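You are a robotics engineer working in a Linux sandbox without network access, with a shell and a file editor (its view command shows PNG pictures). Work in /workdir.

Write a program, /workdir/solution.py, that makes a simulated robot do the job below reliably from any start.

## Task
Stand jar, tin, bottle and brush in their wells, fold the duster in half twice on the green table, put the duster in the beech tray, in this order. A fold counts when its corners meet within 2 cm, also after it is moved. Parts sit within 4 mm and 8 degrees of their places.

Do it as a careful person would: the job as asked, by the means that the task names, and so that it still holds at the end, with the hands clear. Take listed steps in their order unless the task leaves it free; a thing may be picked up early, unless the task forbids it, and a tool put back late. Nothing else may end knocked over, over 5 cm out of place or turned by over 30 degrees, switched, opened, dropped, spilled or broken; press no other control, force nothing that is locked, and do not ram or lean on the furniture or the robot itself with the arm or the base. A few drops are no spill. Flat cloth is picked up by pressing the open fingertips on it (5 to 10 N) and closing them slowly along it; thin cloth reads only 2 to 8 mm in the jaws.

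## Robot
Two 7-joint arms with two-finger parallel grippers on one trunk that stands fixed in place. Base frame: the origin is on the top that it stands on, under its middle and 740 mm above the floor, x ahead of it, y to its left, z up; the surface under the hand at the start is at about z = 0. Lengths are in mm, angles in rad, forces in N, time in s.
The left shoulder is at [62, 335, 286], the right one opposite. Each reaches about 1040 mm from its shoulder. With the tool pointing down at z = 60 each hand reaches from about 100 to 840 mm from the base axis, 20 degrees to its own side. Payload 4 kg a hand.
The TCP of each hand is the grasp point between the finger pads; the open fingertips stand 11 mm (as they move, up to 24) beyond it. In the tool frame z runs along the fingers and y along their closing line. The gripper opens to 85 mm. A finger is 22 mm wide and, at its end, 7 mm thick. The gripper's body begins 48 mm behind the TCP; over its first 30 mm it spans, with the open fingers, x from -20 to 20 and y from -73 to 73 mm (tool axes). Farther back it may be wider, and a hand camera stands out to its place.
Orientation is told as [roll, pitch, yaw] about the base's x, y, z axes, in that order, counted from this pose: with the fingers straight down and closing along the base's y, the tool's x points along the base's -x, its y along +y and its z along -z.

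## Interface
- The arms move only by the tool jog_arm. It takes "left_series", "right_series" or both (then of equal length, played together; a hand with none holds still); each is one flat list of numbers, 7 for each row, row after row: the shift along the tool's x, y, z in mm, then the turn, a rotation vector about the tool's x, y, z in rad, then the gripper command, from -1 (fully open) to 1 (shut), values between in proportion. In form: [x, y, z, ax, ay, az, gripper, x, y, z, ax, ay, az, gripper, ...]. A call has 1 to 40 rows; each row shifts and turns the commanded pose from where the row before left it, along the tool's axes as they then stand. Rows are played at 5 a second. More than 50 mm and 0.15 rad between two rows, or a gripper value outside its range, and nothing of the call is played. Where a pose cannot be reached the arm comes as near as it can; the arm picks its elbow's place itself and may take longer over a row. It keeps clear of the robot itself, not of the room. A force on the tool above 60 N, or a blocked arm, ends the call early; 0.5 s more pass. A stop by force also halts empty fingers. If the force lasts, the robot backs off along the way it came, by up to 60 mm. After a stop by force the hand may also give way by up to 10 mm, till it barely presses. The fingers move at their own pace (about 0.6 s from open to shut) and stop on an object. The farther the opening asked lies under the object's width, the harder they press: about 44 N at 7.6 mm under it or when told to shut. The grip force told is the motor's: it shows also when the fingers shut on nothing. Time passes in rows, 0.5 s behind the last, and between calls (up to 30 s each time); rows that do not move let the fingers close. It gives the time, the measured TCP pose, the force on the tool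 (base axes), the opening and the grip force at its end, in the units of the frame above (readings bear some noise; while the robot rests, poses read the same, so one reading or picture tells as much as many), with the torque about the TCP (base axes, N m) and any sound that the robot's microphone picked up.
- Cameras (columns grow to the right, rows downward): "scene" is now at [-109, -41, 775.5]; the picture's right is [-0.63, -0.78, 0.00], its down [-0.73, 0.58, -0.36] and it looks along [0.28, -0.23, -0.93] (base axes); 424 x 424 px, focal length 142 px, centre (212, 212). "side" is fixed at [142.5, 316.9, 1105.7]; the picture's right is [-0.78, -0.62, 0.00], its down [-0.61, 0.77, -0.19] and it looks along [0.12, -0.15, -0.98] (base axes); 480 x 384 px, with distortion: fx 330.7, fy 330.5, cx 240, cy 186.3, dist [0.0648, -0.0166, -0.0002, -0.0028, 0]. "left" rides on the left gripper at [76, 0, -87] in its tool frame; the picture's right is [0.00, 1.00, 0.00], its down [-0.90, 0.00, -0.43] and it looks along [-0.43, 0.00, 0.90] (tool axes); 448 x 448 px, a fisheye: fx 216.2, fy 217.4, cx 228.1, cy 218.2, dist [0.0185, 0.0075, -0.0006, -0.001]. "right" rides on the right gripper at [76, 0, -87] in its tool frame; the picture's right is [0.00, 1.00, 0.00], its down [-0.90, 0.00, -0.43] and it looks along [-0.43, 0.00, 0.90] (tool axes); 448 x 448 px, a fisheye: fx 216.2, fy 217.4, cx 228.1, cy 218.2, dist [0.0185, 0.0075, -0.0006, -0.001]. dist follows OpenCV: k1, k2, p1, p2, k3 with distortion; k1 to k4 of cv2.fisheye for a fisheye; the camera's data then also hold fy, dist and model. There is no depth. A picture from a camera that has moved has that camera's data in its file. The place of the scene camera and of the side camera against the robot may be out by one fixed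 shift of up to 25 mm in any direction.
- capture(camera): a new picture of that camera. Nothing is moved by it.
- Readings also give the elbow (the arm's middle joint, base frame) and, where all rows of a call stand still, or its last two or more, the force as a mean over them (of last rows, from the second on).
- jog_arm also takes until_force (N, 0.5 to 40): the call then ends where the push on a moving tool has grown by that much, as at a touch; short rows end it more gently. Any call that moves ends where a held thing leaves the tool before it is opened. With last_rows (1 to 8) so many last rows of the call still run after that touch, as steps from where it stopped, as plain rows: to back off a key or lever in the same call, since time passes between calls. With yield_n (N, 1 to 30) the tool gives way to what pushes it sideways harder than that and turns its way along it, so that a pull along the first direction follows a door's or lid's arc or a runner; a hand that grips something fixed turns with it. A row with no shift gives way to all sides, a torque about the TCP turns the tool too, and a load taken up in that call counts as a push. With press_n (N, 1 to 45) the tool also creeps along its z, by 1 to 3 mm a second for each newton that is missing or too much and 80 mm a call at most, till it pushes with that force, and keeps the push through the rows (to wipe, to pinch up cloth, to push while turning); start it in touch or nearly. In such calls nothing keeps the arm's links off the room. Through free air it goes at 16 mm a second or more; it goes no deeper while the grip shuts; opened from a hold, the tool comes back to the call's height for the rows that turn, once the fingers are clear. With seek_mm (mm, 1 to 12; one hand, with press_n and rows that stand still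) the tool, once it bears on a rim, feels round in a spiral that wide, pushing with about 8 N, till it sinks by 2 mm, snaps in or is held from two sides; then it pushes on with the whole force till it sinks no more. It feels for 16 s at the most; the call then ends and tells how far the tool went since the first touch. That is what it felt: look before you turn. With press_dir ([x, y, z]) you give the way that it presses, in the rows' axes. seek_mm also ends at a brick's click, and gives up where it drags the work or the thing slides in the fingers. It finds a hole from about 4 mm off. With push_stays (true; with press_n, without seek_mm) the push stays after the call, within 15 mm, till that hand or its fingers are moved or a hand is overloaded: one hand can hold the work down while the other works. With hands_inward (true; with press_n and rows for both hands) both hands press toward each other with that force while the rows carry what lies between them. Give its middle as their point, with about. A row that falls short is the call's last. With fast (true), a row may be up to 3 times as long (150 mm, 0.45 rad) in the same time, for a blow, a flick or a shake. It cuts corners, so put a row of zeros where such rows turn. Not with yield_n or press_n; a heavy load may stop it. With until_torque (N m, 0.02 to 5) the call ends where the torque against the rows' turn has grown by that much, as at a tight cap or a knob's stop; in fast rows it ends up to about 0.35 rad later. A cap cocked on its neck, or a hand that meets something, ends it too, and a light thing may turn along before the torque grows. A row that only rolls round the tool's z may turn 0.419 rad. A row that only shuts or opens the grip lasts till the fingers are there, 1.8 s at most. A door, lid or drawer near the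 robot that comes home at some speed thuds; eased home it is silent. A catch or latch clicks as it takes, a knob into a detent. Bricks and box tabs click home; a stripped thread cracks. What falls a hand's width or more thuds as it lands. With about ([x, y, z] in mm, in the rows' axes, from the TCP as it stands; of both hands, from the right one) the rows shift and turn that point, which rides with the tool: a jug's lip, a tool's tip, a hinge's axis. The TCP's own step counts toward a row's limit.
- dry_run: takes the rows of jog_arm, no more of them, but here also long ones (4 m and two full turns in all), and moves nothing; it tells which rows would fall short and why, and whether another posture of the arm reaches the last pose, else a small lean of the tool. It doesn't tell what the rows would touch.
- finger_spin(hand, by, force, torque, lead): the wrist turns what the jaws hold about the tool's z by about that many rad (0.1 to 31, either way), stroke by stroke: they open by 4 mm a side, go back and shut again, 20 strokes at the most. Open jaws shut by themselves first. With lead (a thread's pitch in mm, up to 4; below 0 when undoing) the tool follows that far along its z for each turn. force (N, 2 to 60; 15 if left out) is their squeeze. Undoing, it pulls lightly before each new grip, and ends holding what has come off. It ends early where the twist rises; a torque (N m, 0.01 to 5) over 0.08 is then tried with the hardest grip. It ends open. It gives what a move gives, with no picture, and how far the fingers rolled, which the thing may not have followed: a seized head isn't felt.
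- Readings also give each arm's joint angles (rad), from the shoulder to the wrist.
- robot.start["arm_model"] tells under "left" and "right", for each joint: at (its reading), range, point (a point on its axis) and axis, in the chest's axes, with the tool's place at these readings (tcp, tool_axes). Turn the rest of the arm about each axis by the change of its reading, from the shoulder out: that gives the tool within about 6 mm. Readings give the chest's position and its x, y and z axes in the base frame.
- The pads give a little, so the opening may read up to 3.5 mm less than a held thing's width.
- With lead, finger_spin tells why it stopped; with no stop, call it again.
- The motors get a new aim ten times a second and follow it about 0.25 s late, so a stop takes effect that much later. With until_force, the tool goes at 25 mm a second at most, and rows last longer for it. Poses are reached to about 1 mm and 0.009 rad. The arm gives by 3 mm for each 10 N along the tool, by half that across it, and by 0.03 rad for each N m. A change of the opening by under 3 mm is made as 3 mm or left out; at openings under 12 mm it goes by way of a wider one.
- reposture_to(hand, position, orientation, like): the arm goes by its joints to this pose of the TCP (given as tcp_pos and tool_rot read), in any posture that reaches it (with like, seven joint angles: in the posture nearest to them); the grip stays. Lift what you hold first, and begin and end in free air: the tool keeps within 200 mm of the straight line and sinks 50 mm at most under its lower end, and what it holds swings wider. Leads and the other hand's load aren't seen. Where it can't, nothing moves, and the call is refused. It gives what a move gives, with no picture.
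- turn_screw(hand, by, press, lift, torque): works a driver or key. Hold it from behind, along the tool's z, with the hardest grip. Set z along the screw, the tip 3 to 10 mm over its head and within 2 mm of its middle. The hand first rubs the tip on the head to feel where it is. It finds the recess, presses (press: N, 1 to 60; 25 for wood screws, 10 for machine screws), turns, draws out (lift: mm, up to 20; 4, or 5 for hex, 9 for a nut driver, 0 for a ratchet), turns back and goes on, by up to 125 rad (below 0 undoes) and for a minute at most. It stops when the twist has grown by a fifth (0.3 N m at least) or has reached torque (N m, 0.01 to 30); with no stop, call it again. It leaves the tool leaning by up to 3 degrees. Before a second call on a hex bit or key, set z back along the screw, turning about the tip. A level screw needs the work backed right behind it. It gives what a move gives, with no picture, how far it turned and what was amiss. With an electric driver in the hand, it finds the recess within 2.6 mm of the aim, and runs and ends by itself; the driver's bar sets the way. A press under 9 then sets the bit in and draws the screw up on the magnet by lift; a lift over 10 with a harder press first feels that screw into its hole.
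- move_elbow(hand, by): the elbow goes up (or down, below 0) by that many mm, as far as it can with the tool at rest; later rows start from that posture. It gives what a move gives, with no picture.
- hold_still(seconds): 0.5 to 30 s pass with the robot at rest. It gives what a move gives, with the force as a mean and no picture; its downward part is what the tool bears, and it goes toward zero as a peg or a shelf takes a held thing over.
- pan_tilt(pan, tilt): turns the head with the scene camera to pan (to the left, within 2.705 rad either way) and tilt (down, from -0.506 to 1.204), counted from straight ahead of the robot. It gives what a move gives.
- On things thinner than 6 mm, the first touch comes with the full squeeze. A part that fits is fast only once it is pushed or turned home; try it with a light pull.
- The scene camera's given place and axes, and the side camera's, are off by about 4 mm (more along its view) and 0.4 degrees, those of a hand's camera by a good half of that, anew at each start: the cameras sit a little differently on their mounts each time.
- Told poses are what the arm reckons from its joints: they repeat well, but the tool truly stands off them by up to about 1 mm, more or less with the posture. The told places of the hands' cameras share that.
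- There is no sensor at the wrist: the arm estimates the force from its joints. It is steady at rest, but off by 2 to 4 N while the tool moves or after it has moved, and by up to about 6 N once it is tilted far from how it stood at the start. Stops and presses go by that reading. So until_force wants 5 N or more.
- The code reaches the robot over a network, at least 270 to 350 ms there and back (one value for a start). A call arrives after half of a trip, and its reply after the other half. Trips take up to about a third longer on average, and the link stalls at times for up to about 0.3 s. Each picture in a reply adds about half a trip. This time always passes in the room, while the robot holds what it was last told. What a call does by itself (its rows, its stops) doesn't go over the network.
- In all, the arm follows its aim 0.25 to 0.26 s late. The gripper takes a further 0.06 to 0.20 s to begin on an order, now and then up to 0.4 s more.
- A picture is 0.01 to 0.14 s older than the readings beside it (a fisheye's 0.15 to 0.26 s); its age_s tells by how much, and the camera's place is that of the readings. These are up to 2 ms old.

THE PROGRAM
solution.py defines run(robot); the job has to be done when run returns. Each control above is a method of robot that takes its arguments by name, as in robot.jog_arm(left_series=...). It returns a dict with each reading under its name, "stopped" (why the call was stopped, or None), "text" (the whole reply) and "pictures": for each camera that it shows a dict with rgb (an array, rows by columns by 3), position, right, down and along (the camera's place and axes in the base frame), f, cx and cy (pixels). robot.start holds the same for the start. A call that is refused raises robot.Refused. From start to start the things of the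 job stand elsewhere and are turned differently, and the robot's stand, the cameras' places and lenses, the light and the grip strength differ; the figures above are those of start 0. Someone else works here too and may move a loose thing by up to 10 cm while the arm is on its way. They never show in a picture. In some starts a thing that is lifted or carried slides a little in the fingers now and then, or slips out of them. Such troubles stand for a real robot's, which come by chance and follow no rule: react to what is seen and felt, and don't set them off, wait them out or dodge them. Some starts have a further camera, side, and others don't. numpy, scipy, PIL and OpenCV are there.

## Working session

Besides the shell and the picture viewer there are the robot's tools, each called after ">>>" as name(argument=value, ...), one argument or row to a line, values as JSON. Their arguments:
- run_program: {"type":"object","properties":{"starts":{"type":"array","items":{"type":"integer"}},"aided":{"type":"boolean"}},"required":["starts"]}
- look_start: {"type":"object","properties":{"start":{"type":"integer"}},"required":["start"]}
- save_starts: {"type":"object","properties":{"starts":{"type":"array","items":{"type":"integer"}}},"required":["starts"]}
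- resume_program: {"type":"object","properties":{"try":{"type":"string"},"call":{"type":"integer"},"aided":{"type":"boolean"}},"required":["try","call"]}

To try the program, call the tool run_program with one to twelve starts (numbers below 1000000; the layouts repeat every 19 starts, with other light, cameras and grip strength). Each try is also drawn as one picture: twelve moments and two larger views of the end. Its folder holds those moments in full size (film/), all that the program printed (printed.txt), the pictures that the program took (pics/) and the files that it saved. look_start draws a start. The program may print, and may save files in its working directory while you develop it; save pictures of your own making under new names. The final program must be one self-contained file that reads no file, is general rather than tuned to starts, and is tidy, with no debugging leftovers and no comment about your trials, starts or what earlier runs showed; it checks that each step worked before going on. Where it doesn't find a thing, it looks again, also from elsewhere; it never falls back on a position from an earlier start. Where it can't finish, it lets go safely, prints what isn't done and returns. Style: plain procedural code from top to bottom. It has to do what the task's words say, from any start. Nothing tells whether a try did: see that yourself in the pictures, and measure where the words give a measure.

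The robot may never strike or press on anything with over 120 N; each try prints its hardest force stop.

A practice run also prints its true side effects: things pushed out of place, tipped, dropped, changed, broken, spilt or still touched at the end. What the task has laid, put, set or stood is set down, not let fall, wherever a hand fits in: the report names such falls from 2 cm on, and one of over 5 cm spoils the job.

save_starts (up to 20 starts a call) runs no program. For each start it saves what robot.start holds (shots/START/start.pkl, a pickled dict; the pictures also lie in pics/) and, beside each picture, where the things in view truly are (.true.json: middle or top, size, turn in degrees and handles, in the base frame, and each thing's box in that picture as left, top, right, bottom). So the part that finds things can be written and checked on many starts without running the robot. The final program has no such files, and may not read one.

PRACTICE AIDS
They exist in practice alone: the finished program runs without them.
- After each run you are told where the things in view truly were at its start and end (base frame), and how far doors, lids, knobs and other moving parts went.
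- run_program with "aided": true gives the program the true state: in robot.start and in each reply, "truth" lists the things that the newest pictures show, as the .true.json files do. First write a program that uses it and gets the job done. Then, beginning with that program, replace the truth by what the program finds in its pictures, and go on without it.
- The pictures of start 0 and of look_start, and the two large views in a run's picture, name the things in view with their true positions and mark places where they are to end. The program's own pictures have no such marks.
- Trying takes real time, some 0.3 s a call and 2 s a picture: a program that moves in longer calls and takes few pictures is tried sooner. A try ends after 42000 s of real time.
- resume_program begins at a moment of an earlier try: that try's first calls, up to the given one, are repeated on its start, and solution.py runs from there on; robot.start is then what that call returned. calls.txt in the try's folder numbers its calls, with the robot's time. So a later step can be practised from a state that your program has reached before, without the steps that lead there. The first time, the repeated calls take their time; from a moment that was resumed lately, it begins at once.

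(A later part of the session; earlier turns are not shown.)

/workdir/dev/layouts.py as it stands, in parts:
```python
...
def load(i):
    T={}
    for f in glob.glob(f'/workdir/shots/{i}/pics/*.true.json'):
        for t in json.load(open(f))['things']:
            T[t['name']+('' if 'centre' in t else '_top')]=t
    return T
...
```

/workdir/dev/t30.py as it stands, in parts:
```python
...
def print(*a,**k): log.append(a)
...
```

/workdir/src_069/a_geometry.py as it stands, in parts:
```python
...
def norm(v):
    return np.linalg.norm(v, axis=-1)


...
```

```bash
cd /workdir; cat src/f_items.py; sed -n 200,260p src/e_survey.py
```

```text
# ---------------------------------------------------------------- jar, tin, bottle and brush

UPRIGHT = turn(np.arange(24)[:, None] * np.pi / 12 * UP)
CARRYING_STEP = 15.0


def look_at_holder(hand, spin=None):
    """Look straight down on the holder and fit it. Gives the view, the middle of its top and its angle."""
    for _ in range(3):
        middle = at_height(scene["solids"]["holder"][0][0], HOLDER_TOP)
        view = look_at(middle, 240, [hand], spin=spin)
        contrast, found, angle = fit_holder(view, rise=True)
        print("holder", round(contrast, 2), (found - middle).round(1))  # DEBUG
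        if contrast > 0.9 and abs(found[2] - HOLDER_TOP) < 12:
            move_holder(found, angle)
            return view, found, angle
        find_holder([view], middle, 270)
    raise Trouble("the holder cannot be made out")


def calibrate(hand):
    """Find how the hand's camera sits on its mount, from two opposite views of the holder."""
    if (hand, "mount") in scene:
        return
    looks = [look_at_holder(hand, spin) for spin in (-1.4, 1.4)]
    terms = [np.c_[view["tool"], -np.eye(3, 2)] for view, _, _ in looks] + [0.05 * np.eye(3, 5)]
    targets = [UP * HOLDER_TOP - found for _, found, _ in looks] + [np.zeros(3)]
    solution = np.linalg.lstsq(np.concatenate(terms), np.concatenate(targets), rcond=None)[0]
    print("mount", hand, solution.round(1))  # DEBUG
    if norm(solution[:3]) > 12:
        raise Trouble("the two views of the holder do not agree")
    scene[hand, "mount"] = solution[:3]
    move_holder(solution[3:], looks[0][2] + wrap(looks[1][2] - looks[0][2]) / 2)


def item_hull(name, grip):
    """Points round the thing in the tool's frame, when it is held with this grip."""
    points = [circle_edges(UP * z, UP, RADIUS[name])[::3, 0] for z in (0, HEIGHT[name] / 2, HEIGHT[name])]
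    return (np.concatenate(points) - grip[0]) @ grip[1]


def lying_frames(axes, sign):
    """The frames of a lying thing: x up or down, z toward its top."""
    return np.stack([sign * UP + 0 * axes, sign * np.cross(axes, UP), axes], -1)


def grips_of(name, leans):
    """Ways to take the thing as it is: the tool's pose in the thing's own frame, the frames it may count in, a cost."""
    axis, radius = scene[name][1], RADIUS[name]
    if axis[2] > 0.5:
        return [(tip_pose(UP * (27 + 11 * abs(pitch)), tool_axes(0.0, (pitch, 0, 0)), 2 * radius), UPRIGHT, 2 * abs(pitch))
                for pitch in (0.0, -0.2, 0.2, -0.4, 0.4)]
    return [(tip_pose(np.array([-sign * (radius - spare - 11 * math.sin(abs(lean))), 0, 0.43 * HEIGHT[name]]),
                      tool_axes(0.0, (sign * (np.pi / 2 - lean), 0, 0)), 2 * radius),
             lying_frames(axis[None], sign), 0.3 * abs(lean - np.mean(leans)) + (spare - 3) / 10)
            for sign in (-1, 1) for lean in leans for spare in (3, 8, 11) if spare + 5 * abs(lean) < radius]


def grip_pose(foot, frames, grip):
    return foot + frames @ grip[0], frames @ grip[1]


def grip_cost(hand, name, poses, opening):
    """How hard it is to stand at these poses round the thing with the fingers this far open."""
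    points = in_base(poses, hand_hull(opening))
    spin = wrap(facing_of(poses[1]) - angle_of(poses[0] - SHOULDER[hand]))
    return (pose_cost(hand, poses) + tight(things_gap(points, (name, "board", "holder")), 3, 16) + 0.02 * spin ** 2
            + tight(things_gap(points, set(scene["solids"]) - {"board", "holder"}), 0.5, 3)
            + tight(points[..., 16:, 2].min(-1), 5, 15))


def free_spots(name):
    """Places on the felt with room round them, from which a hand can take the thing on to its well."""
    spots = grid(scene[name][0], 400, 40).reshape(-1, 3)
    spots = spots[(things_gap(spots[:, None], (name,)) > 80) & (ground(spots) == 0)
                  & (box_distance(spots, scene["table"]) < -90) & (feet_gap(spots) > 110)]
    costs = []
    for hand in HANDS:
        ends = np.concatenate([spots, well_of(name)[None]]) + UP * 50
        cost = pose_cost(hand, (ends, tool_axes(angle_of(ends - SHOULDER[hand]))))
        costs.append(cost[:-1] + cost[-1])
    costs = np.min(costs, 0) + norm(spots - scene[name][0]) / 1500
    return [(spots[index], costs[index]) for index in np.argsort(costs)[:25]]


def plan_move(name, hands, goals, lying=False):
    """The easiest way to take the thing and stand or lay it on one of the goals (place, cost)."""
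    best = {"cost": np.inf}
    for hand in hands:
        for grip, frames, extra in grips_of(name, np.arange(-0.4, 0.41, 0.2) if lying else np.arange(0.4, 1.11, 0.1)):
            takes = grip_pose(scene[name][0], frames, grip)
            take_costs = grip_cost(hand, name, takes, 2 * RADIUS[name] + 22) + extra + 0.1 * ((hand, "mount") not in scene)
            take = np.argmin(take_costs)
            for place, place_cost in goals:
                if take_costs[take] + place_cost >= best["cost"]:
                    break
                foot, ends = place, UPRIGHT
                if lying:
                    axis = across(unit(at_height(place - SHOULDER[hand]))) * SIDE[hand]
                    foot, ends = lying_foot(name, place, axis), lying_frames(axis[None], frames[0, 2, 0])
                put_costs = grip_cost(hand, name, grip_pose(foot, ends, grip), 2 * RADIUS[name] + 14)
                if take_costs[take] + place_cost + put_costs.min() < best["cost"]:
                    best = dict(cost=take_costs[take] + place_cost + put_costs.min(), hand=hand, grip=grip, foot=foot,
                                take=(takes[0][take], takes[1][take]), frame=ends[np.argmin(put_costs)])
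    return best


def well_cost(name):
    """How hard the standing thing's well is to get at, with the best hand and grip."""
    return min(extra + grip_cost(hand, name, grip_pose(well_of(name), frames, grip), 2 * RADIUS[name] + 14).min()
               for hand in HANDS for grip, frames, extra in grips_of(name, ()))


def plan_for(name, hands=HANDS):
    """Into the well if that can be done; else upright onto the felt; else laid so that it can be set upright next."""
    standing = scene[name][1][2] > 0.5
    plans = [dict(plan_move(name, hands, [(well_of(name), 0.0)]), to_well=True)] if standing else []
    if not standing or plans[0]["cost"] > 1:
        detour = 1 + well_cost(name) if standing else 0
        plans.append(plan_move(name, hands, [(spot, cost + detour) for spot, cost in free_spots(name)]))
    if not standing and plans[0]["cost"] > 1.2:
        plans.append(plan_move(name, hands, [(spot, cost + 1) for spot, cost in free_spots(name)], lying=True))
    return min(plans, key=lambda option: option["cost"])


def nudge_item(name, hand):
    """Push a lying thing along its axis, with shut fingers, until there is room round it."""
    foot, axis = scene[name]
    middle, options = foot + axis * HEIGHT[name] / 2, []
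    for way, aside, length in itertools.product((axis, -axis), (-5, 0, 5), range(30, 181, 15)):
        first = at_height(middle - way * (HEIGHT[name] / 2 + 18) + across(way) * aside, BOARD_TOP + 4)
        tips = first + way * np.linspace(0, length + 18, 10)[:, None]
        end = middle + way * (length + np.linspace(-0.5, 0.5, 5)[:, None] * HEIGHT[name])
        room = min(things_gap(at_height(end, HOLDER_TOP / 2), (name,)), feet_gap(end).min() - 60, -box_distance(end, scene["table"]).max())
        for quarter in range(4):
            poses = tip_pose(tips, tool_axes(np.full(len(tips), angle_of(way) + quarter * np.pi / 2)), 8.0)
            cost = grip_cost(hand, name, poses, 8.0).max() + tight(room - RADIUS[name], 15, 30) + length / 300 + abs(aside) / 50
            options.append((cost, list(zip(*poses))))
    cost, poses = min(options, key=lambda option: option[0])
    print("nudge", name, round(cost, 2), poses[0][0].round(), poses[-1][0].round())  # DEBUG
    if cost > 4 or axis[2] > 0.5:
        raise Trouble(f"no hand can get at the {name}")
    go(hand, shifted(poses[0], UP * 90), opening=8.0)
    if move(hand, poses[0], until_force=8):
        move(hand, poses[-1], until_force=8)
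    move(hand, shifted(pose_of(hand), UP * 110))
    scene["surveyed"] = False


def look_at_item(name, hand):
    """Look straight down on the thing and note exactly where it is."""
    foot, axis = scene[name]
    middle = foot + axis * HEIGHT[name] / 2
    view = look_at(at_height(middle, scene["solids"][name][1]), 210, [hand])
    score = find_item(name, scene[name, "views"] + [view], middle, 24)
    contrast, foot, axis = fit_item(name, view)
    print("top", name, round(score, 2), round(contrast, 2), (foot + axis * HEIGHT[name] / 2).round(1), axis.round(2))  # DEBUG
    if contrast < 0.4:
        raise Trouble(f"the {name} is not where it was")
    keep_item(name, foot, axis)


def pick_item(name, plan):
    """Take the thing, after a last look at it from between the fingers."""
    hand, take, width = plan["hand"], plan["take"], 2 * RADIUS[name]
    standing = scene[name][1][2] > 0.5
    go(hand, shifted(take, -take[1][:, 2] * (HEIGHT[name] - 10 if standing else 60)), opening=min(width + 36, 85.0))
    view = capture(hand)
    contrast, foot, axis = fit_item(name, view)
    score = item_scores(name, [view], foot[None], axis)[0]
    print("near", name, round(score, 2), round(contrast, 2), (foot - scene[name][0]).round(1))  # DEBUG
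    if contrast + score < (1.1 if standing else 0.7) or norm(np.cross(foot - scene[name][0], axis)) > 6.5:
        raise Trouble(f"the {name} is not where it was")
    if not move(hand, take, opening=width + 22, until_force=8):
        if norm(pose_of(hand)[0] - take[0]) > 7:
            raise Trouble(f"the fingers met something on their way to the {name}")
        move(hand, shifted(pose_of(hand), UP * 2))
    set_opening(hand, width - 8, 3)
    print("held", name, opening_of(hand), arm["readings"][hand + "_finger_force"])  # DEBUG
    if abs(opening_of(hand) - width + 1) > 4:
        raise Trouble(f"the {name} is not in the fingers")
    arm[hand, "load"] = item_hull(name, plan["grip"])
    del scene["solids"][name], scene[name]


def check_hold(name, hand):
    if opening_of(hand) < 2 * RADIUS[name] - 5.5:
        raise Trouble(f"the {name} has slipped out of the fingers")


def foot_height(plan):
    """How high the foot of the held thing is."""
    position, axes = pose_of(plan["hand"])
    return (position - axes @ plan["grip"][1].T @ plan["grip"][0])[2]


def release_item(name, hand, foot, axis):
    """Let go of the thing and rise clear of it."""
    set_opening(hand, 2 * RADIUS[name] + 14, 2)
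    arm[hand, "load"] = NO_LOAD
    keep_item(name, foot, axis)
    move(hand, shifted(pose_of(hand), UP * HEIGHT[name]))


def set_on_felt(name, plan):
    hand, put = plan["hand"], grip_pose(plan["foot"], plan["frame"], plan["grip"])
    go(hand, shifted(put, UP * 25), lowest=put[0][2] + 25, step=CARRYING_STEP)
    check_hold(name, hand)
    move(hand, shifted(put, -UP * 6), until_force=5)
    print("stood", round(foot_height(plan), 1))  # DEBUG
    release_item(name, hand, plan["foot"], plan["frame"][:, 2])


def stand_in_well(name, plan):
    """Lower the held thing into its well, feeling for the well if it meets the rim."""
    hand = plan["hand"]
    for attempt in range(4):
        before = scene["solids"]["holder"][0][0]
        confirmed = attempt > 0 and norm((look_at_holder(hand)[1] - before)[:2]) < 4
        frames = turn(UP * scene["solids"]["holder"][0][1]) @ UPRIGHT
        puts = grip_pose(well_of(name), frames, plan["grip"])
        inward = unit(at_height(scene["solids"]["holder"][0][0] - well_of(name)))
        frame = frames[np.argmin(grip_cost(hand, name, puts, 2 * RADIUS[name] + 14) - 0.15 * frames[..., 0] @ inward)]
        over = shifted(grip_pose(well_of(name), frame, plan["grip"]), UP * 42)
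        go(hand, over, lowest=over[0][2], step=CARRYING_STEP)
        check_hold(name, hand)
        contrast, middle, _ = fit_holder(capture(hand), 4.0)
        shift = norm((middle - scene["solids"]["holder"][0][0])[:2])
        print("over", name, round(contrast, 2), (middle - scene["solids"]["holder"][0][0]).round(1))  # DEBUG
        if (contrast < 0.6 or shift > 3) and not confirmed:
            continue
        move(hand, shifted(over, -UP * 48), until_force=7)
        height = foot_height(plan)
        print("down", round(height, 1), arm["readings"][hand + "_contact_force"])  # DEBUG
        if height > HOLDER_TOP - 5:
            move(hand, *[pose_of(hand)] * 3, press_n=10, seek_mm=5, press_dir=(-UP @ pose_of(hand)[1]).tolist())
            print("seek", round(foot_height(plan), 1), arm["readings"][hand + "_contact_force"])  # DEBUG
        elif height > WELL_FLOOR + 2:
            move(hand, shifted(pose_of(hand), UP * (WELL_FLOOR - 4 - height)), until_force=10)
        check_hold(name, hand)
        if foot_height(plan) < max(HOLDER_TOP - 10, height - 12):
            release_item(name, hand, well_of(name), UP)
            return
        move(hand, over)
    raise Trouble(f"the {name} does not go into its well")


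def check_well(name, hand):
    """Look whether the thing stands in its well."""
    view = look_at_holder(hand)[0]
    contrast, foot, _ = fit_item(name, view)
    print("well", name, round(contrast, 2), (foot - well_of(name)).round(1))  # DEBUG
    if contrast < 0.4 or norm(foot - well_of(name)) > 6.5:
        del scene[name]
        raise Trouble(f"the {name} is not seen in its well")


def move_item(name):
    """Take the thing one step on: into its well, upright onto the felt, or out of a tight place."""
    hand = plan_for(name)["hand"]
    calibrate(hand)
    look_at_item(name, hand)
    plan = plan_for(name, [hand])
    print("plan", name, hand, round(plan["cost"], 2), plan.get("to_well"), lean_of(plan["take"][1]).round(2))  # DEBUG
    if plan["cost"] > 4:
        nudge_item(name, hand)
    elif plan.get("to_well"):
        pick_item(name, plan)
        stand_in_well(name, plan)
        check_well(name, hand)
    else:
        pick_item(name, plan)
        set_on_felt(name, plan)
        scene[name, "views"] = [look_at(scene["solids"][name][0][0], 280, [hand], slant=0.55)]


def free_hands():
    """Set down what the hands hold, open them and lift them clear."""
    for hand in HANDS:
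        if arm[hand, "opening"] < 50 and opening_of(hand) > 0.5:
            if len(arm[hand, "load"]) and opening_of(hand) > arm[hand, "opening"] + 2.5:
                points = in_base(pose_of(hand), np.concatenate([arm[hand, "load"], hand_hull(60)]))
                shifts = grid((0, 0), 160, 20).reshape(-1, 3)
                lowered = points - UP * points[:, 2].min() + shifts[:, None]
                clear = (things_gap(lowered) > 10) & (box_distance(lowered[:, 0], scene["table"]) < -50)
                move(hand, shifted(pose_of(hand), UP * max(0, 110 - points[:, 2].min())))
                move(hand, shifted(pose_of(hand), shifts[np.argmin(norm(shifts) + 1000 * ~clear)]))
            move(hand, shifted(pose_of(hand), -UP * max(pose_of(hand)[0][2] - 24, 0)), until_force=6)
        arm[hand, "load"] = NO_LOAD
        if arm[hand, "opening"] < 85:
            set_opening(hand, min(opening_of(hand) + 20, 85.0), 2)
        if pose_of(hand)[0][2] < 150:
            move(hand, (at_height(pose_of(hand)[0], 160), pose_of(hand)[1]))


def stand_in_wells():
    """Stand the four things in their wells, in their order."""
    failures = 0
    for _ in range(24):
        try:
            if not scene.get("surveyed"):
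                survey()
                scene["surveyed"] = True
            waiting = [name for name in BANDS if not in_well(name)]
            if not waiting:
                return
            move_item(waiting[0])
        except Trouble as trouble:
            failures, scene["surveyed"] = failures + 1, False
            print(f"Looking again: {trouble}.")
            free_hands()
            if failures > 8:
                break
    raise Trouble("not all four things could be stood in their wells")
    foot, axis = scene[name]
    heights, radii = np.array([[band[:2], band[2:4]] for band in BANDS[name]], float).transpose(1, 0, 2).reshape(2, -1)
    middle = foot + axis * HEIGHT[name] / 2
    edges = [circle_edges(foot + axis * z, axis, r) for z, r in sorted(set(zip(heights, radii)))]
    side = np.cross(axis, unit(middle - view["position"]))
    if norm(side) > 0.35:
        edges += [[(foot + axis * z + sign * unit(side) * np.interp(z, heights, radii), axis)
                   for z in np.arange(2, HEIGHT[name], 3)] for sign in (-1, 1)]
    edges = np.concatenate(edges)
    sight = edges[:, :1] + unit(view["position"] - edges[:, :1]) * np.arange(2, 100, 2)[:, None] - foot
    hidden = norm(np.cross(sight, axis)) < np.interp(sight @ axis, heights, radii, left=0, right=0) - 0.3
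    sunk = (edges[:, 0, 2] < HOLDER_TOP) & (box_distance(edges[:, 0], scene["solids"]["holder"][0]) < 0)
    contrast, shift, angle = snap(view, edges[~hidden.any(1) & ~sunk], middle, reach, 0.25 * (axis[2] < 0.5))
    axis = turn(UP * angle) @ axis
    return contrast, middle + shift - axis * HEIGHT[name] / 2, axis


def sweep_table():
    """Pictures of all of the table that the hands can reach."""
    views = []
    for hand in HANDS:
        outermost = to_polar(hand, scene["park"][hand])[0]
        for bearing in np.linspace(-SIDE[hand] * 0.9, min(1.3, abs(outermost)) * SIDE[hand], 3):
            pose = from_polar(hand, [bearing, 370, 400, -0.15, 0, 0])
            if box_distance(pose[0], scene["table"]) < 60:
                go(hand, pose, opening=85.0)
                views.append(capture(hand))
    return views


def survey():
    """Find everything on the table."""
    views = sweep_table()
    find_table(views, scene["table"][1] + np.radians(np.arange(-3, 3.1, 0.75)))
    middle = scene["table"][0]
    for find in (find_holder, find_board, find_tray, find_duster):
        find(views, middle, 750)
    board = scene["solids"]["board"][0][0]
    for hand in HANDS[::-1]:
        views.append(look_at(board + UP * 30, 320, slant=0.55, side=angle_of(SHOULDER[hand] - board)))
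    loose = [name for name in ("tin", "brush", "jar", "bottle") if not in_well(name)]
    for name in loose:
        scene.pop(name, None)
    for name in loose:
        find_item(name, views, middle, 750)
        scene[name, "views"] = views


def begin(robot):
    """Take in the state at the start and bring both arms to their parks."""
    arm.clear()
    scene.clear()
    arm["robot"], scene["solids"] = robot, {}
    note(robot.start)
    for hand in HANDS:
        arm[hand, "opening"], arm[hand, "load"], arm[hand, "missed"] = 85.0, NO_LOAD, []
    views = [make_view(picture, camera) for camera, picture in robot.start["pictures"].items() if camera != "side"]
    find_table(views, np.radians(np.arange(0, 180, 1.5)))
    choose_parks()
    for hand in sorted(HANDS, key=lambda h: -SIDE[h] * pose_of(h)[0][1]):
        reposture(hand, scene["park"][hand])
```

```bash
cd /workdir; cat > dev/t33.py <<'EOF'
import json,glob,sys,numpy as np
for pat in sys.argv[1:]:
  for f in sorted(glob.glob(f'runs/{pat}*/rec.jsonl')):
    R=[json.loads(l) for l in open(f)]
    for i,r in enumerate(R):
        if r['stage']==2 and r['C'] and r['area']<.4:
            C=np.array(r['C']); m=C.mean(0); g=max(np.linalg.norm(a-b) for a in C for b in C)
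            if g>90: continue
            q=r['m']
            if q and 'closed' in q: w=-np.array(q['closed'])
            elif r['tray']: w=np.array(r['plan']['way'])
            else: continue
            a=np.array([-w[1],w[0],0]); o=np.argsort(C[:,2])
            print(f.split('/')[1],f"v{r['v']}",'T' if r['tray'] else 'Q',f"g{g:.0f} A{r['area']:.2f}",' '.join(f"{k}({(C[k]-m)@w:.0f},{(C[k]-m)@a:.0f},{C[k,2]:.0f})" for k in o),'L',r['lifted'],'e',q and round(q.get('error',0)))
EOF
python3 dev/t33.py 096 069; cat src/d_vision.py | sed -n 150,209p
```

```text
096_start10 v47 Q g24 A0.27 0(4,-2,1) 1(-9,4,1) 2(12,-4,9) 3(-7,1,17) L [4.3, 1.9] e 17
096_start12 v42 Q g14 A0.27 2(-5,-5,1) 1(-1,6,3) 0(6,1,5) 3(-1,-2,8) L [3.6, 1.6] e 10
096_start12 v46 T g25 A0.19 1(-7,-2,5) 2(-8,-10,9) 0(9,8,13) 3(6,5,18) L [4.4] e None
096_start15 v50 Q g19 A0.27 1(0,3,1) 0(1,6,2) 2(-3,-12,2) 3(2,3,3) L [3.1, 4.4] e 7
096_start15 v54 T g19 A0.25 1(-2,-7,6) 2(4,-2,12) 0(-1,4,21) 3(-2,4,22) L [4.1] e 113
096_start2 v53 Q g69 A0.29 0(-4,23,1) 1(-14,31,1) 2(5,-22,1) 3(13,-32,1) L [2.5, 3.1] e 46
096_start2 v69 Q g18 A0.27 0(1,4,1) 1(-8,-6,1) 3(7,4,2) 2(-0,-1,8) L [4.7, 3.7] e 7
096_start2 v73 T g27 A0.21 1(-15,8,5) 3(7,-8,5) 0(6,6,7) 2(2,-6,10) L [5.3] e 26
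096_start3 v62 Q g44 A0.30 0(-3,-13,1) 1(-0,18,1) 2(15,15,2) 3(-11,-20,4) L [2.2, 3.3] e 34
096_start4 v49 Q g15 A0.26 0(-4,-9,1) 3(-1,5,1) 2(5,2,3) 1(0,1,12) L [4.0, 4.0] e 7
096_start4 v53 T g16 A0.20 0(-7,-7,5) 3(-5,6,5) 2(6,2,6) 1(6,-1,12) L [6.4] e 164
096_start6 v54 Q g56 A0.29 0(5,22,1) 1(3,-26,1) 2(-0,-24,1) 3(-8,29,1) L [2.2, 1.9] e 37
096_start6 v57 Q g54 A0.29 1(6,-25,1) 2(-0,-21,1) 3(-8,27,1) 0(3,18,5) L [0.0] e 41
096_start6 v60 Q g47 A0.29 1(2,-20,1) 2(-0,-21,1) 3(-6,26,2) 0(4,16,4) L [0.0] e 35
096_start7 v59 Q g15 A0.25 1(1,-4,4) 0(-5,9,5) 2(5,-0,7) 3(-2,-5,7) L [3.8, 4.5] e 5
096_start7 v63 T g13 A0.24 1(-3,-2,5) 2(7,1,7) 0(-5,4,11) 3(0,-2,18) L [4.5] e 17
096_start9 v42 Q g33 A0.27 3(-18,9,1) 2(5,9,1) 0(5,-10,3) 1(8,-8,10) L [2.8, 3.1] e 7
096_start9 v46 T g30 A0.26 0(1,3,5) 2(-2,8,5) 3(-5,-19,9) 1(6,8,12) L [3.7] e 98
069_start0 v40 Q g44 A0.27 0(10,5,1) 1(-20,-24,1) 2(4,14,1) 3(6,6,15) L [3.6, 4.5] e 14
069_start0 v54 Q g38 A0.27 0(-19,-4,1) 1(-5,7,3) 3(12,-0,7) 2(12,-2,23) L [4.8, 2.7] e 73
069_start0 v57 T g48 A0.23 0(9,-24,5) 1(-19,-11,6) 3(-5,11,10) 2(15,23,12) L [4.8] e 59
069_start1 v68 Q g47 A0.25 1(16,9,1) 2(-23,-12,1) 3(-10,-7,1) 0(18,10,2) L [4.8, 3.2] e 22
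069_start1 v71 T g55 A0.22 0(27,13,5) 1(13,3,5) 2(-19,-3,5) 3(-21,-13,5) L [4.0] e 96
069_start2 v66 Q g21 A0.27 0(3,5,1) 1(-6,-13,1) 3(2,6,4) 2(2,3,13) L [4.7, 5.6] e 9
069_start3 v44 Q g19 A0.27 0(-1,-5,1) 2(4,6,1) 3(-4,9,3) 1(1,-10,4) L [3.3, 4.4] e 18
069_start3 v47 T g24 A0.19 0(-7,-1,5) 3(-7,11,8) 2(9,-0,9) 1(5,-9,14) L [4.4] e None
069_start3 v56 Q g35 A0.26 1(0,-18,4) 2(6,7,4) 3(-11,15,4) 0(5,-4,22) L [8.1, 7.8] e 10
069_start4 v39 Q g23 A0.28 3(-2,-1,1) 0(-2,7,7) 1(-1,7,15) 2(5,-13,16) L [6.0, 3.2] e 29
069_start4 v58 Q g40 A0.27 0(13,-5,6) 1(-16,17,6) 3(-11,-10,7) 2(13,-2,25) L [2.8, 4.0] e 14
069_start5 v37 Q g29 A0.27 3(-8,-11,2) 0(3,-6,3) 1(-2,2,4) 2(7,14,5) L [4.7, 4.3] e 10
069_start5 v40 T g14 A0.20 3(-7,-4,12) 0(3,-0,16) 1(2,0,19) 2(2,4,20) L [4.0] e 78
069_start6 v59 Q g89 A0.29 2(-1,20,1) 0(14,-21,3) 1(10,-41,13) 3(-23,41,25) L [0.0] e 34
def best_match(maps, points, areas, reach, angles, allowed=True):
    """Slide and turn a pattern, one area for each map, to where the maps' means over the areas are greatest."""
    step = points[1, 0, 0] - points[0, 0, 0]
    offsets = grid((0, 0), step * math.ceil(reach / step), step)
    best = (-np.inf, None, None)
    for angle in angles:
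        kernels = areas(offsets @ heading(angle), offsets @ across(heading(angle)))
        score = sum(cv2.filter2D(values.astype(np.float32), -1, (kernel / kernel.sum()).astype(np.float32),
                                 borderType=cv2.BORDER_CONSTANT) for values, kernel in zip(maps, kernels)) / len(maps)
        score = np.where(allowed, score, -1)
        index = np.unravel_index(np.argmax(score), score.shape)
        if score[index] > best[0]:
            best = float(score[index]), points[index], float(angle)
    return best


def circle_edges(middle, axis, radius):
    """Points round a circle, and its direction at each."""
    first = unit(np.cross(axis, [0.3, 0.5, 0.8]))
    angles = np.linspace(0, 2 * np.pi, int(1.5 * radius) + 8, endpoint=False)[:, None]
    spokes = np.cos(angles) * first + np.sin(angles) * np.cross(axis, first)
    return np.stack([middle + radius * spokes, np.cross(axis, spokes)], 1)


def box_edges(box, z):
    """Points round a level rectangle, and its direction at each."""
    middle, angle, length, width = box
    edges = []
    for quarter, (long, wide) in enumerate([(length, width), (width, length)] * 2):
        way = heading(angle + quarter * np.pi / 2)
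        edges += [(at_height(middle, z) + way * s + across(way) * wide / 2, way) for s in np.arange(2 - long / 2, long / 2, 4)]
    return np.array(edges)


def snap(view, edges, pivot, reach, swing=0.0, rise=False):
    """Shift a thing's edges, and turn them about the pivot, until they lie on steps of colour.

    Gives the mean contrast across the edges, the shift and the turn.
    """
    edges = edges[sample(view["free"], project(view, edges[:, 0])) > 0.9]
    if len(edges) < 12:
        return 0.0, np.zeros(3), 0.0
    rays = edges[:, 0] - view["position"]
    sideways = unit(np.cross(edges[:, 1], rays)) * norm(rays)[:, None] / view["f"]
    sides = edges[:, 0] - pivot + np.array([sideways, -sideways])
    image = cv2.GaussianBlur(np.sqrt(view["rgb"]), (0, 0), 0.6)

    def contrast(shifts, angle):
        values = sample(image, project(view, sides @ turn(UP * angle).T + pivot + shifts[:, None, None]))
        return np.log1p(norm(values[:, 0] - values[:, 1])).mean(-1)

    shifts = grid((0, 0), reach, 1.0).reshape(-1, 3)
    angles = np.linspace(-swing, swing, 1 + 2 * math.ceil(swing * norm(sides).max() / 2))
    table = np.array([contrast(shifts, angle) for angle in angles])
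    row, column = np.unravel_index(np.argmax(table), table.shape)
    start, scale = np.r_[shifts[column], angles[row]], np.array([1, 1, 2.0 * rise, 0.01 * (swing > 0)])
    fit = minimize(lambda p: -contrast((start + p * scale)[None, :3], start[3] + p[3] * scale[3])[0], np.zeros(4),
                   method="Nelder-Mead", options=dict(initial_simplex=np.eye(5, 4), xatol=0.03, fatol=1e-4))
    found = start + fit.x * scale
    return -fit.fun, found[:3], found[3]
```

```bash
cd /workdir; for r in runs/096_start{12,15,2,4,7,9,10} runs/069_start{3,5}; do echo $r; grep -E "^(gathered|laid|to tray)" $r/log.txt; done; python3 - <<'EOF'
import pickle
d=pickle.load(open('runs/096_start7/v063.pkl','rb'))
T=d['truth']; T=T['things'] if isinstance(T,dict) else T
for t in T:
    if 'duster' in t['name']: print(t)
EOF
ls dev
```

```text
runs/096_start12
to tray left 0.58 [ 0.65 -0.76  0.  ] [ 0. -0.  0.] [ 0.2  -0.23  0.  ]
gathered (17,1,21) (6,1,2) (4,-0,10) (9,-0,24) 4.4
laid (20,1,16) (4,1,1) (4,-1,8) (14,-1,29) 4.0
runs/096_start15
to tray left 0.18 [-0.05 -1.    0.  ] [0. 0. 0.] [-0.01 -0.3   0.  ]
gathered (13,1,16) (4,0,5) (10,-1,7) (12,-1,17) 4.1
laid (16,0,14) (5,-0,5) (10,-1,5) (16,-1,14) 3.7
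runs/096_start2
to tray left 0.08 [0.83 0.56 0.  ] [-0.  0.  0.] [0.25 0.17 0.  ]
gathered (-2,23,-4) (-12,39,-7) (-9,0,3) (1,-0,2) 2.5
laid (-194,76,-17) (-255,-115,-17) (-271,21,-17) (3,0,2) 1.9
to tray left 0.09 [0.82 0.57 0.  ] [-0.  0.  0.] [0.25 0.17 0.  ]
gathered (18,2,9) (6,1,1) (4,-1,8) (18,-1,15) 5.3
laid (16,1,5) (0,-0,-1) (10,-2,6) (20,1,10) 4.3
runs/096_start4
to tray left 0.29 [-0.48  0.88  0.  ] [ 0. -0.  0.] [-0.1   0.35  0.  ]
gathered (7,4,-4) (15,-1,6) (15,0,1) (8,1,0) 6.4
laid (5,2,-8) (17,-3,0) (15,-2,-5) (8,-0,-3) 6.0
runs/096_start7
to tray left 0.15 [ 0.71 -0.7   0.  ] [-0. -0.  0.] [ 0.21 -0.21  0.  ]
gathered (4,1,10) (7,-1,4) (18,-1,18) (7,-1,31) 4.5
laid (7,1,8) (9,-2,1) (22,-0,12) (14,-1,27) 3.8
runs/096_start9
to tray left 0.17 [-0.02 -1.    0.  ] [-0. -0.  0.] [-0.11 -0.3   0.  ]
gathered (5,-1,12) (3,1,14) (5,0,7) (-19,1,13) 3.7
laid (9,-3,9) (7,-1,11) (7,-1,5) (-13,-1,17) 3.7
runs/096_start10
to tray left 0.1 [0.86 0.51 0.  ] [-0. -0.  0.] [0.18 0.09 0.  ]
gathered (4,-1,1) (-2,4,-17) (19,-2,25) (7,1,4) 4.3
laid (5,-0,3) (-190,-58,-18) (21,-0,29) (4,1,4) 3.5
runs/069_start3
to tray left 0.07 [0.47 0.88 0.  ] [-0. -0.  0.] [0.08 0.19 0.  ]
gathered (6,1,0) (7,-1,29) (15,1,24) (2,1,3) 4.4
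laid (1,-1,-0) (14,0,31) (17,2,22) (-1,1,5) 3.3
to tray left 0.07 [0.47 0.88 0.  ] [-0. -0.  0.] [0.08 0.19 0.  ]
gathered (6,-0,15) (12,-17,-19) (17,8,-18) (-7,12,-14) 2.2
laid (9,1,14) (-247,28,-12) (-231,-47,-13) (-240,30,-9) 2.2
runs/069_start5
to tray left 0.02 [0.72 0.7  0.  ] [ 0. -0.  0.] [0.15 0.13 0.  ]
gathered (2,-1,9) (4,1,13) (4,-1,14) (-8,0,6) 4.0
laid (5,-0,9) (6,-1,14) (6,0,14) (-9,-0,7) 3.2
{'name': 'duster', 'centre': [278.0, 552.0, 15.0], 'corners': [[352.0, 479.0, 7.0], [354.0, 623.0, 10.0], [199.0, 630.0, 18.0], [202.0, 476.0, 5.0]], 'top_z': 38.0, 'own_corners': [[346.0, 490.0, 11.0], [343.0, 485.0, 5.0], [352.0, 479.0, 7.0], [345.0, 482.0, 18.0]], 'lies_open': 0.25}
base.py
brief.py
build.sh
cat.py
colours.py
corners.py
crops.py
e1.py
e10.py
e11.py
e12.py
e13.py
e14.py
e15.py
e16.py
e17.py
e18.py
e2.py
e3.py
e4.py
e5.py
e6.py
e7.py
e8.py
e9.py
enq.py
harness.py
harness_old1.py
last.sh
lay.py
layouts.py
lib.py
mont.py
pinchdist.py
q
sides.py
sights.py
sites.py
src_old1
sub.py
summ.py
t20.py
t21.py
t22.py
t23.py
t30.py
t31.py
t32.py
t33.py
t4.py
t5.py
t6.py
t_survey.py
tile.py
tucks.py
v.sh
x1.py
x10.py
x11.py
x12.py
x13.py
x14.py
x15.py
x16.py
x17.py
x18.py
x19.py
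x2.py
x20.py
x21.py
x22.py
x23.py
x3.py
x30.py
x31.py
x32.py
x33.py
x34.py
x35.py
x36.py
x37.py
x38.py
x4.py
x40.py
x41.py
x42.py
x43.py
x5.py
x6.py
x7.py
x8.py
x9.py
xc.py
xf.py
```

```bash
cd /workdir; cat dev/crops.py; python3 dev/crops.py 4 1.0 130 096_start12:42,46 096_start15:50,54 096_start2:69,73 096_start4:49,53 096_start7:59,63 096_start9:42,46
```

```text
# crops.py columns scale half_mm run:k,k,k ...
exec(open('/workdir/dev/lib.py').read())
n,sc,half=int(sys.argv[1]),float(sys.argv[2]),float(sys.argv[3]); ims=[]
for a in sys.argv[4:]:
    run,ks=a.split(':')
    ks=[k for part in ks.split(',') for k in (range(int(part.split('-')[0]),int(part.split('-')[-1])+1))]
    for k in ks:
        v=pkl(f'/workdir/runs/{run}/v{k:03d}.pkl')
        try: t=duster_truth(v); C=np.array(t['own_corners']); c=np.array(t['centre'])
        except Exception: C=[]; c=scene['solids']['duster'][0][0]
        st=half/150; P=grid(c,half,st,3); im=bgr(sample(v['rgb'],project(v,P))[::-1,::-1])
        for i,q in enumerate(C):
            p=tuple(int(x) for x in (P[-1,-1]-q)[1::-1]/st); cv2.circle(im,p,2,(255,0,255),-1); cv2.putText(im,f'{i}z{q[2]:.0f}',(min(p[0]+3,265),p[1]+(i-1)*3),0,.35,(0,255,255))
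        cv2.putText(im,f'{run.split("start")[1]} {k}',(2,12),0,.45,(255,255,255)); ims.append(im)
sheet(ims,n,scale=sc)
```

View /workdir/out/t.png

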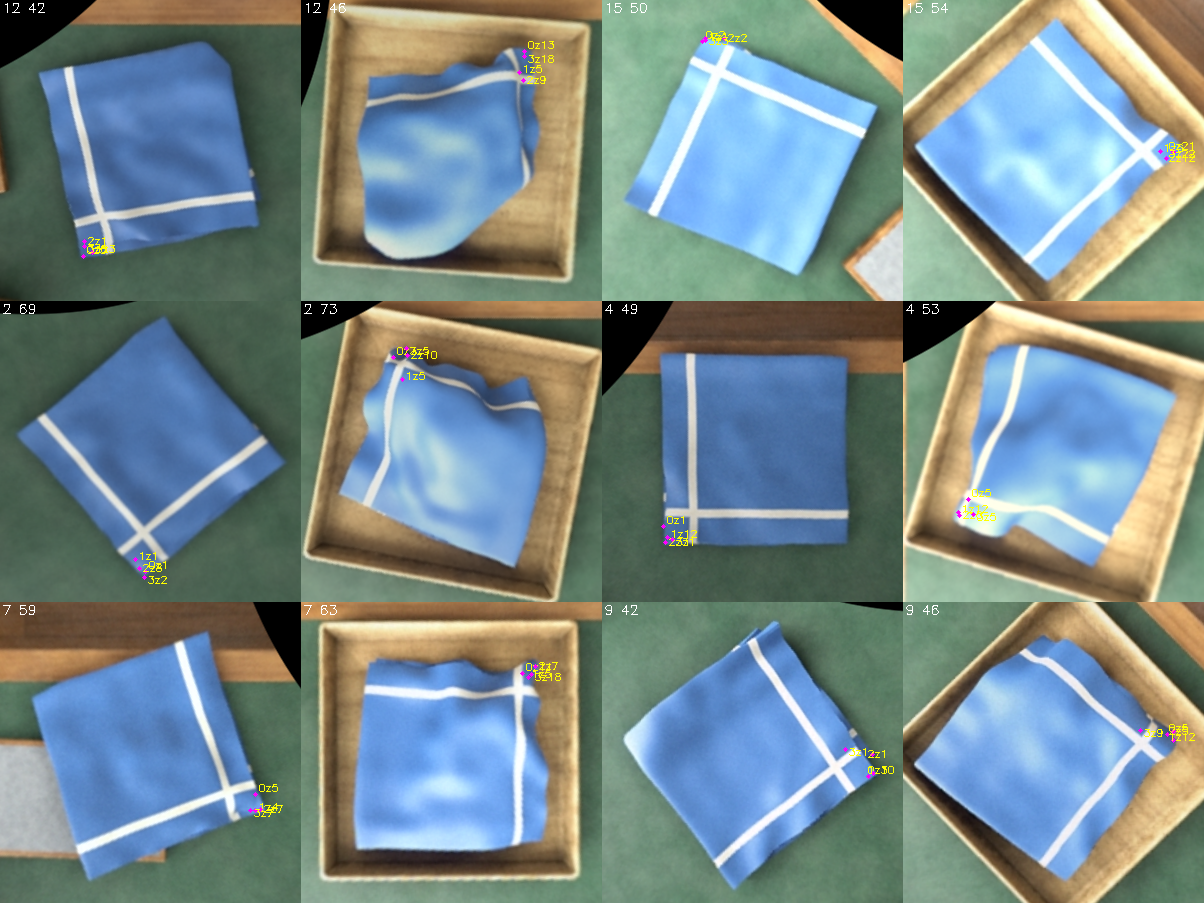

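```bash
cd /workdir; ls runs | awk -F_ '{print $1}' | sort -u | tr '\n' ' '; echo; for r in runs/06[3-8]_* ; do echo "== $r"; grep -E "^(!|TROUBLE)" $r/printed.txt | cut -c1-170 | head -12; done 2>/dev/null | head -120
```

```text
003 004 005 006 007 008 009 010 011 012 013 014 015 016 017 018 019 020 021 022 023 024 025 026 027 028 029 030 031 032 033 034 035 036 037 038 039 040 041 042 043 044 045 046 047 048 049 050 051 052 053 054 055 056 057 058 059 060 061 062 063 064 065 066 067 068 069 070 071 072 073 074 075 076 077 078 079 080 081 082 083 084 085 086 087 088 089 090 091 092 093 094 095 096 097 098 099 100 101 102 103 104 105 106 
== runs/063_start11
! lifted (-177,10,-26) (-174,-6,-26) (-177,-2,-20) (-165,2,-11) 3.4
! up (-130,2,-93) (-126,-12,-93) (-129,-10,-87) (-119,-4,-79) 3.4
! up (-53,9,-163) (-51,-8,-163) (-53,-6,-163) (-51,5,-161) 3.4
! up (21,53,-189) (14,26,-190) (-1,-7,-184) (-47,5,-165) 3.4
! up (17,50,-190) (12,25,-190) (-4,-10,-184) (-48,4,-164) 3.4
! there (2,75,-185) (1,43,-190) (-13,-6,-188) (-67,11,-158) 3.4
! s0 (4,65,-189) (5,34,-192) (-5,-16,-187) (-61,3,-162) 3.4
! s1 (11,61,-193) (16,29,-194) (7,-18,-186) (-53,-5,-165) 3.4
! s2 (-3,67,-191) (-9,34,-189) (-6,-29,-186) (-59,-4,-163) 3.4
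! s3 (-52,65,-165) (-55,33,-159) (-46,-62,-165) (-74,-9,-157) 3.4
! s4 (-135,56,-91) (-135,30,-76) (-118,-76,-89) (-147,-20,-80) 3.4
! s5 (-167,73,-5) (-163,35,-11) (-161,-59,11) (-171,-5,-18) 3.4
== runs/064_start11
! lifted [8.7] (-132,79,-26) (-141,67,-26) (-142,73,-18) (-125,72,-16) 8.7
! air (7,50,-157) (58,-6,-245) (-43,1,-241) (-4,49,-134) 8.7
! there (23,54,-154) (64,6,-251) (-38,7,-242) (10,59,-129) 8.4
! laid (-144,59,12) (-154,10,-6) (-230,4,-16) (-132,54,10) 8.4
! end (-141,107,-99) (-152,58,-117) (-227,52,-127) (-132,102,-102) 85.1
! [53, 105, 76, 11, 51, 111]
== runs/065_start11
! lifted [3.0] (38,-7,-22) (1,8,1) (2,3,15) (2,-3,45) 3.0
! air (105,-44,-219) (1,8,1) (1,2,14) (-1,-2,44) 3.0
! there (83,-42,-230) (1,9,0) (1,5,14) (0,-1,44) 3.0
! laid (-26,-76,-12) (1,10,0) (5,4,13) (12,-4,42) 3.0
! end (35,-152,-122) (93,-63,-124) (107,-76,-124) (106,-87,-115) 84.7
! [107, 105, 19, 97, 28, 14]
== runs/066_start11
! end tips [321. 706.   0.] [327. 720.   0.] -313 47
! lifted [4.2] (-178,5,-26) (-176,-9,-26) (-181,-6,-20) (-170,-1,-11) 3.4
! at 1 (-86,6,-115) (-85,-9,-115) (-89,-5,-109) (-81,0,-106) 3.4
! at 18 (-73,-74,-114) (-59,-80,-114) (-65,-81,-108) (-66,-71,-104) 3.4
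! at 31 (-75,-74,-113) (-61,-80,-113) (-67,-81,-107) (-68,-71,-103) 3.4
! at 49 (-106,-10,-113) (-99,-23,-113) (-105,-21,-107) (-99,-13,-103) 3.4
! at 57 (-83,-82,-113) (-70,-87,-113) (-70,-85,-106) (-71,-74,-98) 2.3
! at 62 (-48,-107,-113) (-34,-107,-113) (-36,-106,-106) (-39,-96,-97) 2.3
! laid (-47,-109,-113) (-33,-110,-113) (-34,-108,-106) (-37,-97,-97) 2.3
! [15, 14, 4, 14, 13, 10]
== runs/067_start11
! press 4.6 1.0 0.8
! press 12.5 8.0 1.3
! press 8.7 9.0 1.3
! lifted [8.7] (-123,-73,-25) (-112,-82,-25) (-118,-83,-19) (-116,-75,-8) 8.7
! air (-1,-40,-173) (-12,-62,-129) (-29,-53,-135) (-33,-42,-131) 8.7
! there (18,-18,-179) (-1,-51,-137) (-26,-60,-133) (-30,-43,-130) 4.9
! laid (-149,-34,12) (-125,-70,-12) (-119,-86,-7) (-125,-64,-2) 4.9
! end (-156,12,-99) (-133,-24,-123) (-128,-40,-117) (-132,-17,-113) 85.1
! [49, 62, 17, 41, 12, 23]
== runs/068_start11
! [(1, -9), (-1, 6), (4, 3), (-3, 0)]
! press 11.2 1.0
! press 39.9 10.1 1.0
! press 4.2 9.7 0.4
! lifted [4.2] (5,1,17) (9,-1,17) (5,-1,20) (10,-1,22) 4.2
! air (7,1,18) (10,-1,18) (6,-1,21) (10,-1,23) 4.2
! there (12,2,11) (15,2,12) (15,1,14) (25,1,15) 3.4
! laid (8,1,14) (10,0,16) (9,-0,18) (19,-0,22) 3.4
! end (38,8,-115) (38,-2,-120) (42,-5,-113) (45,-8,-112) 85.1
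! [10, 13, 9, 17, 12, 4]
```

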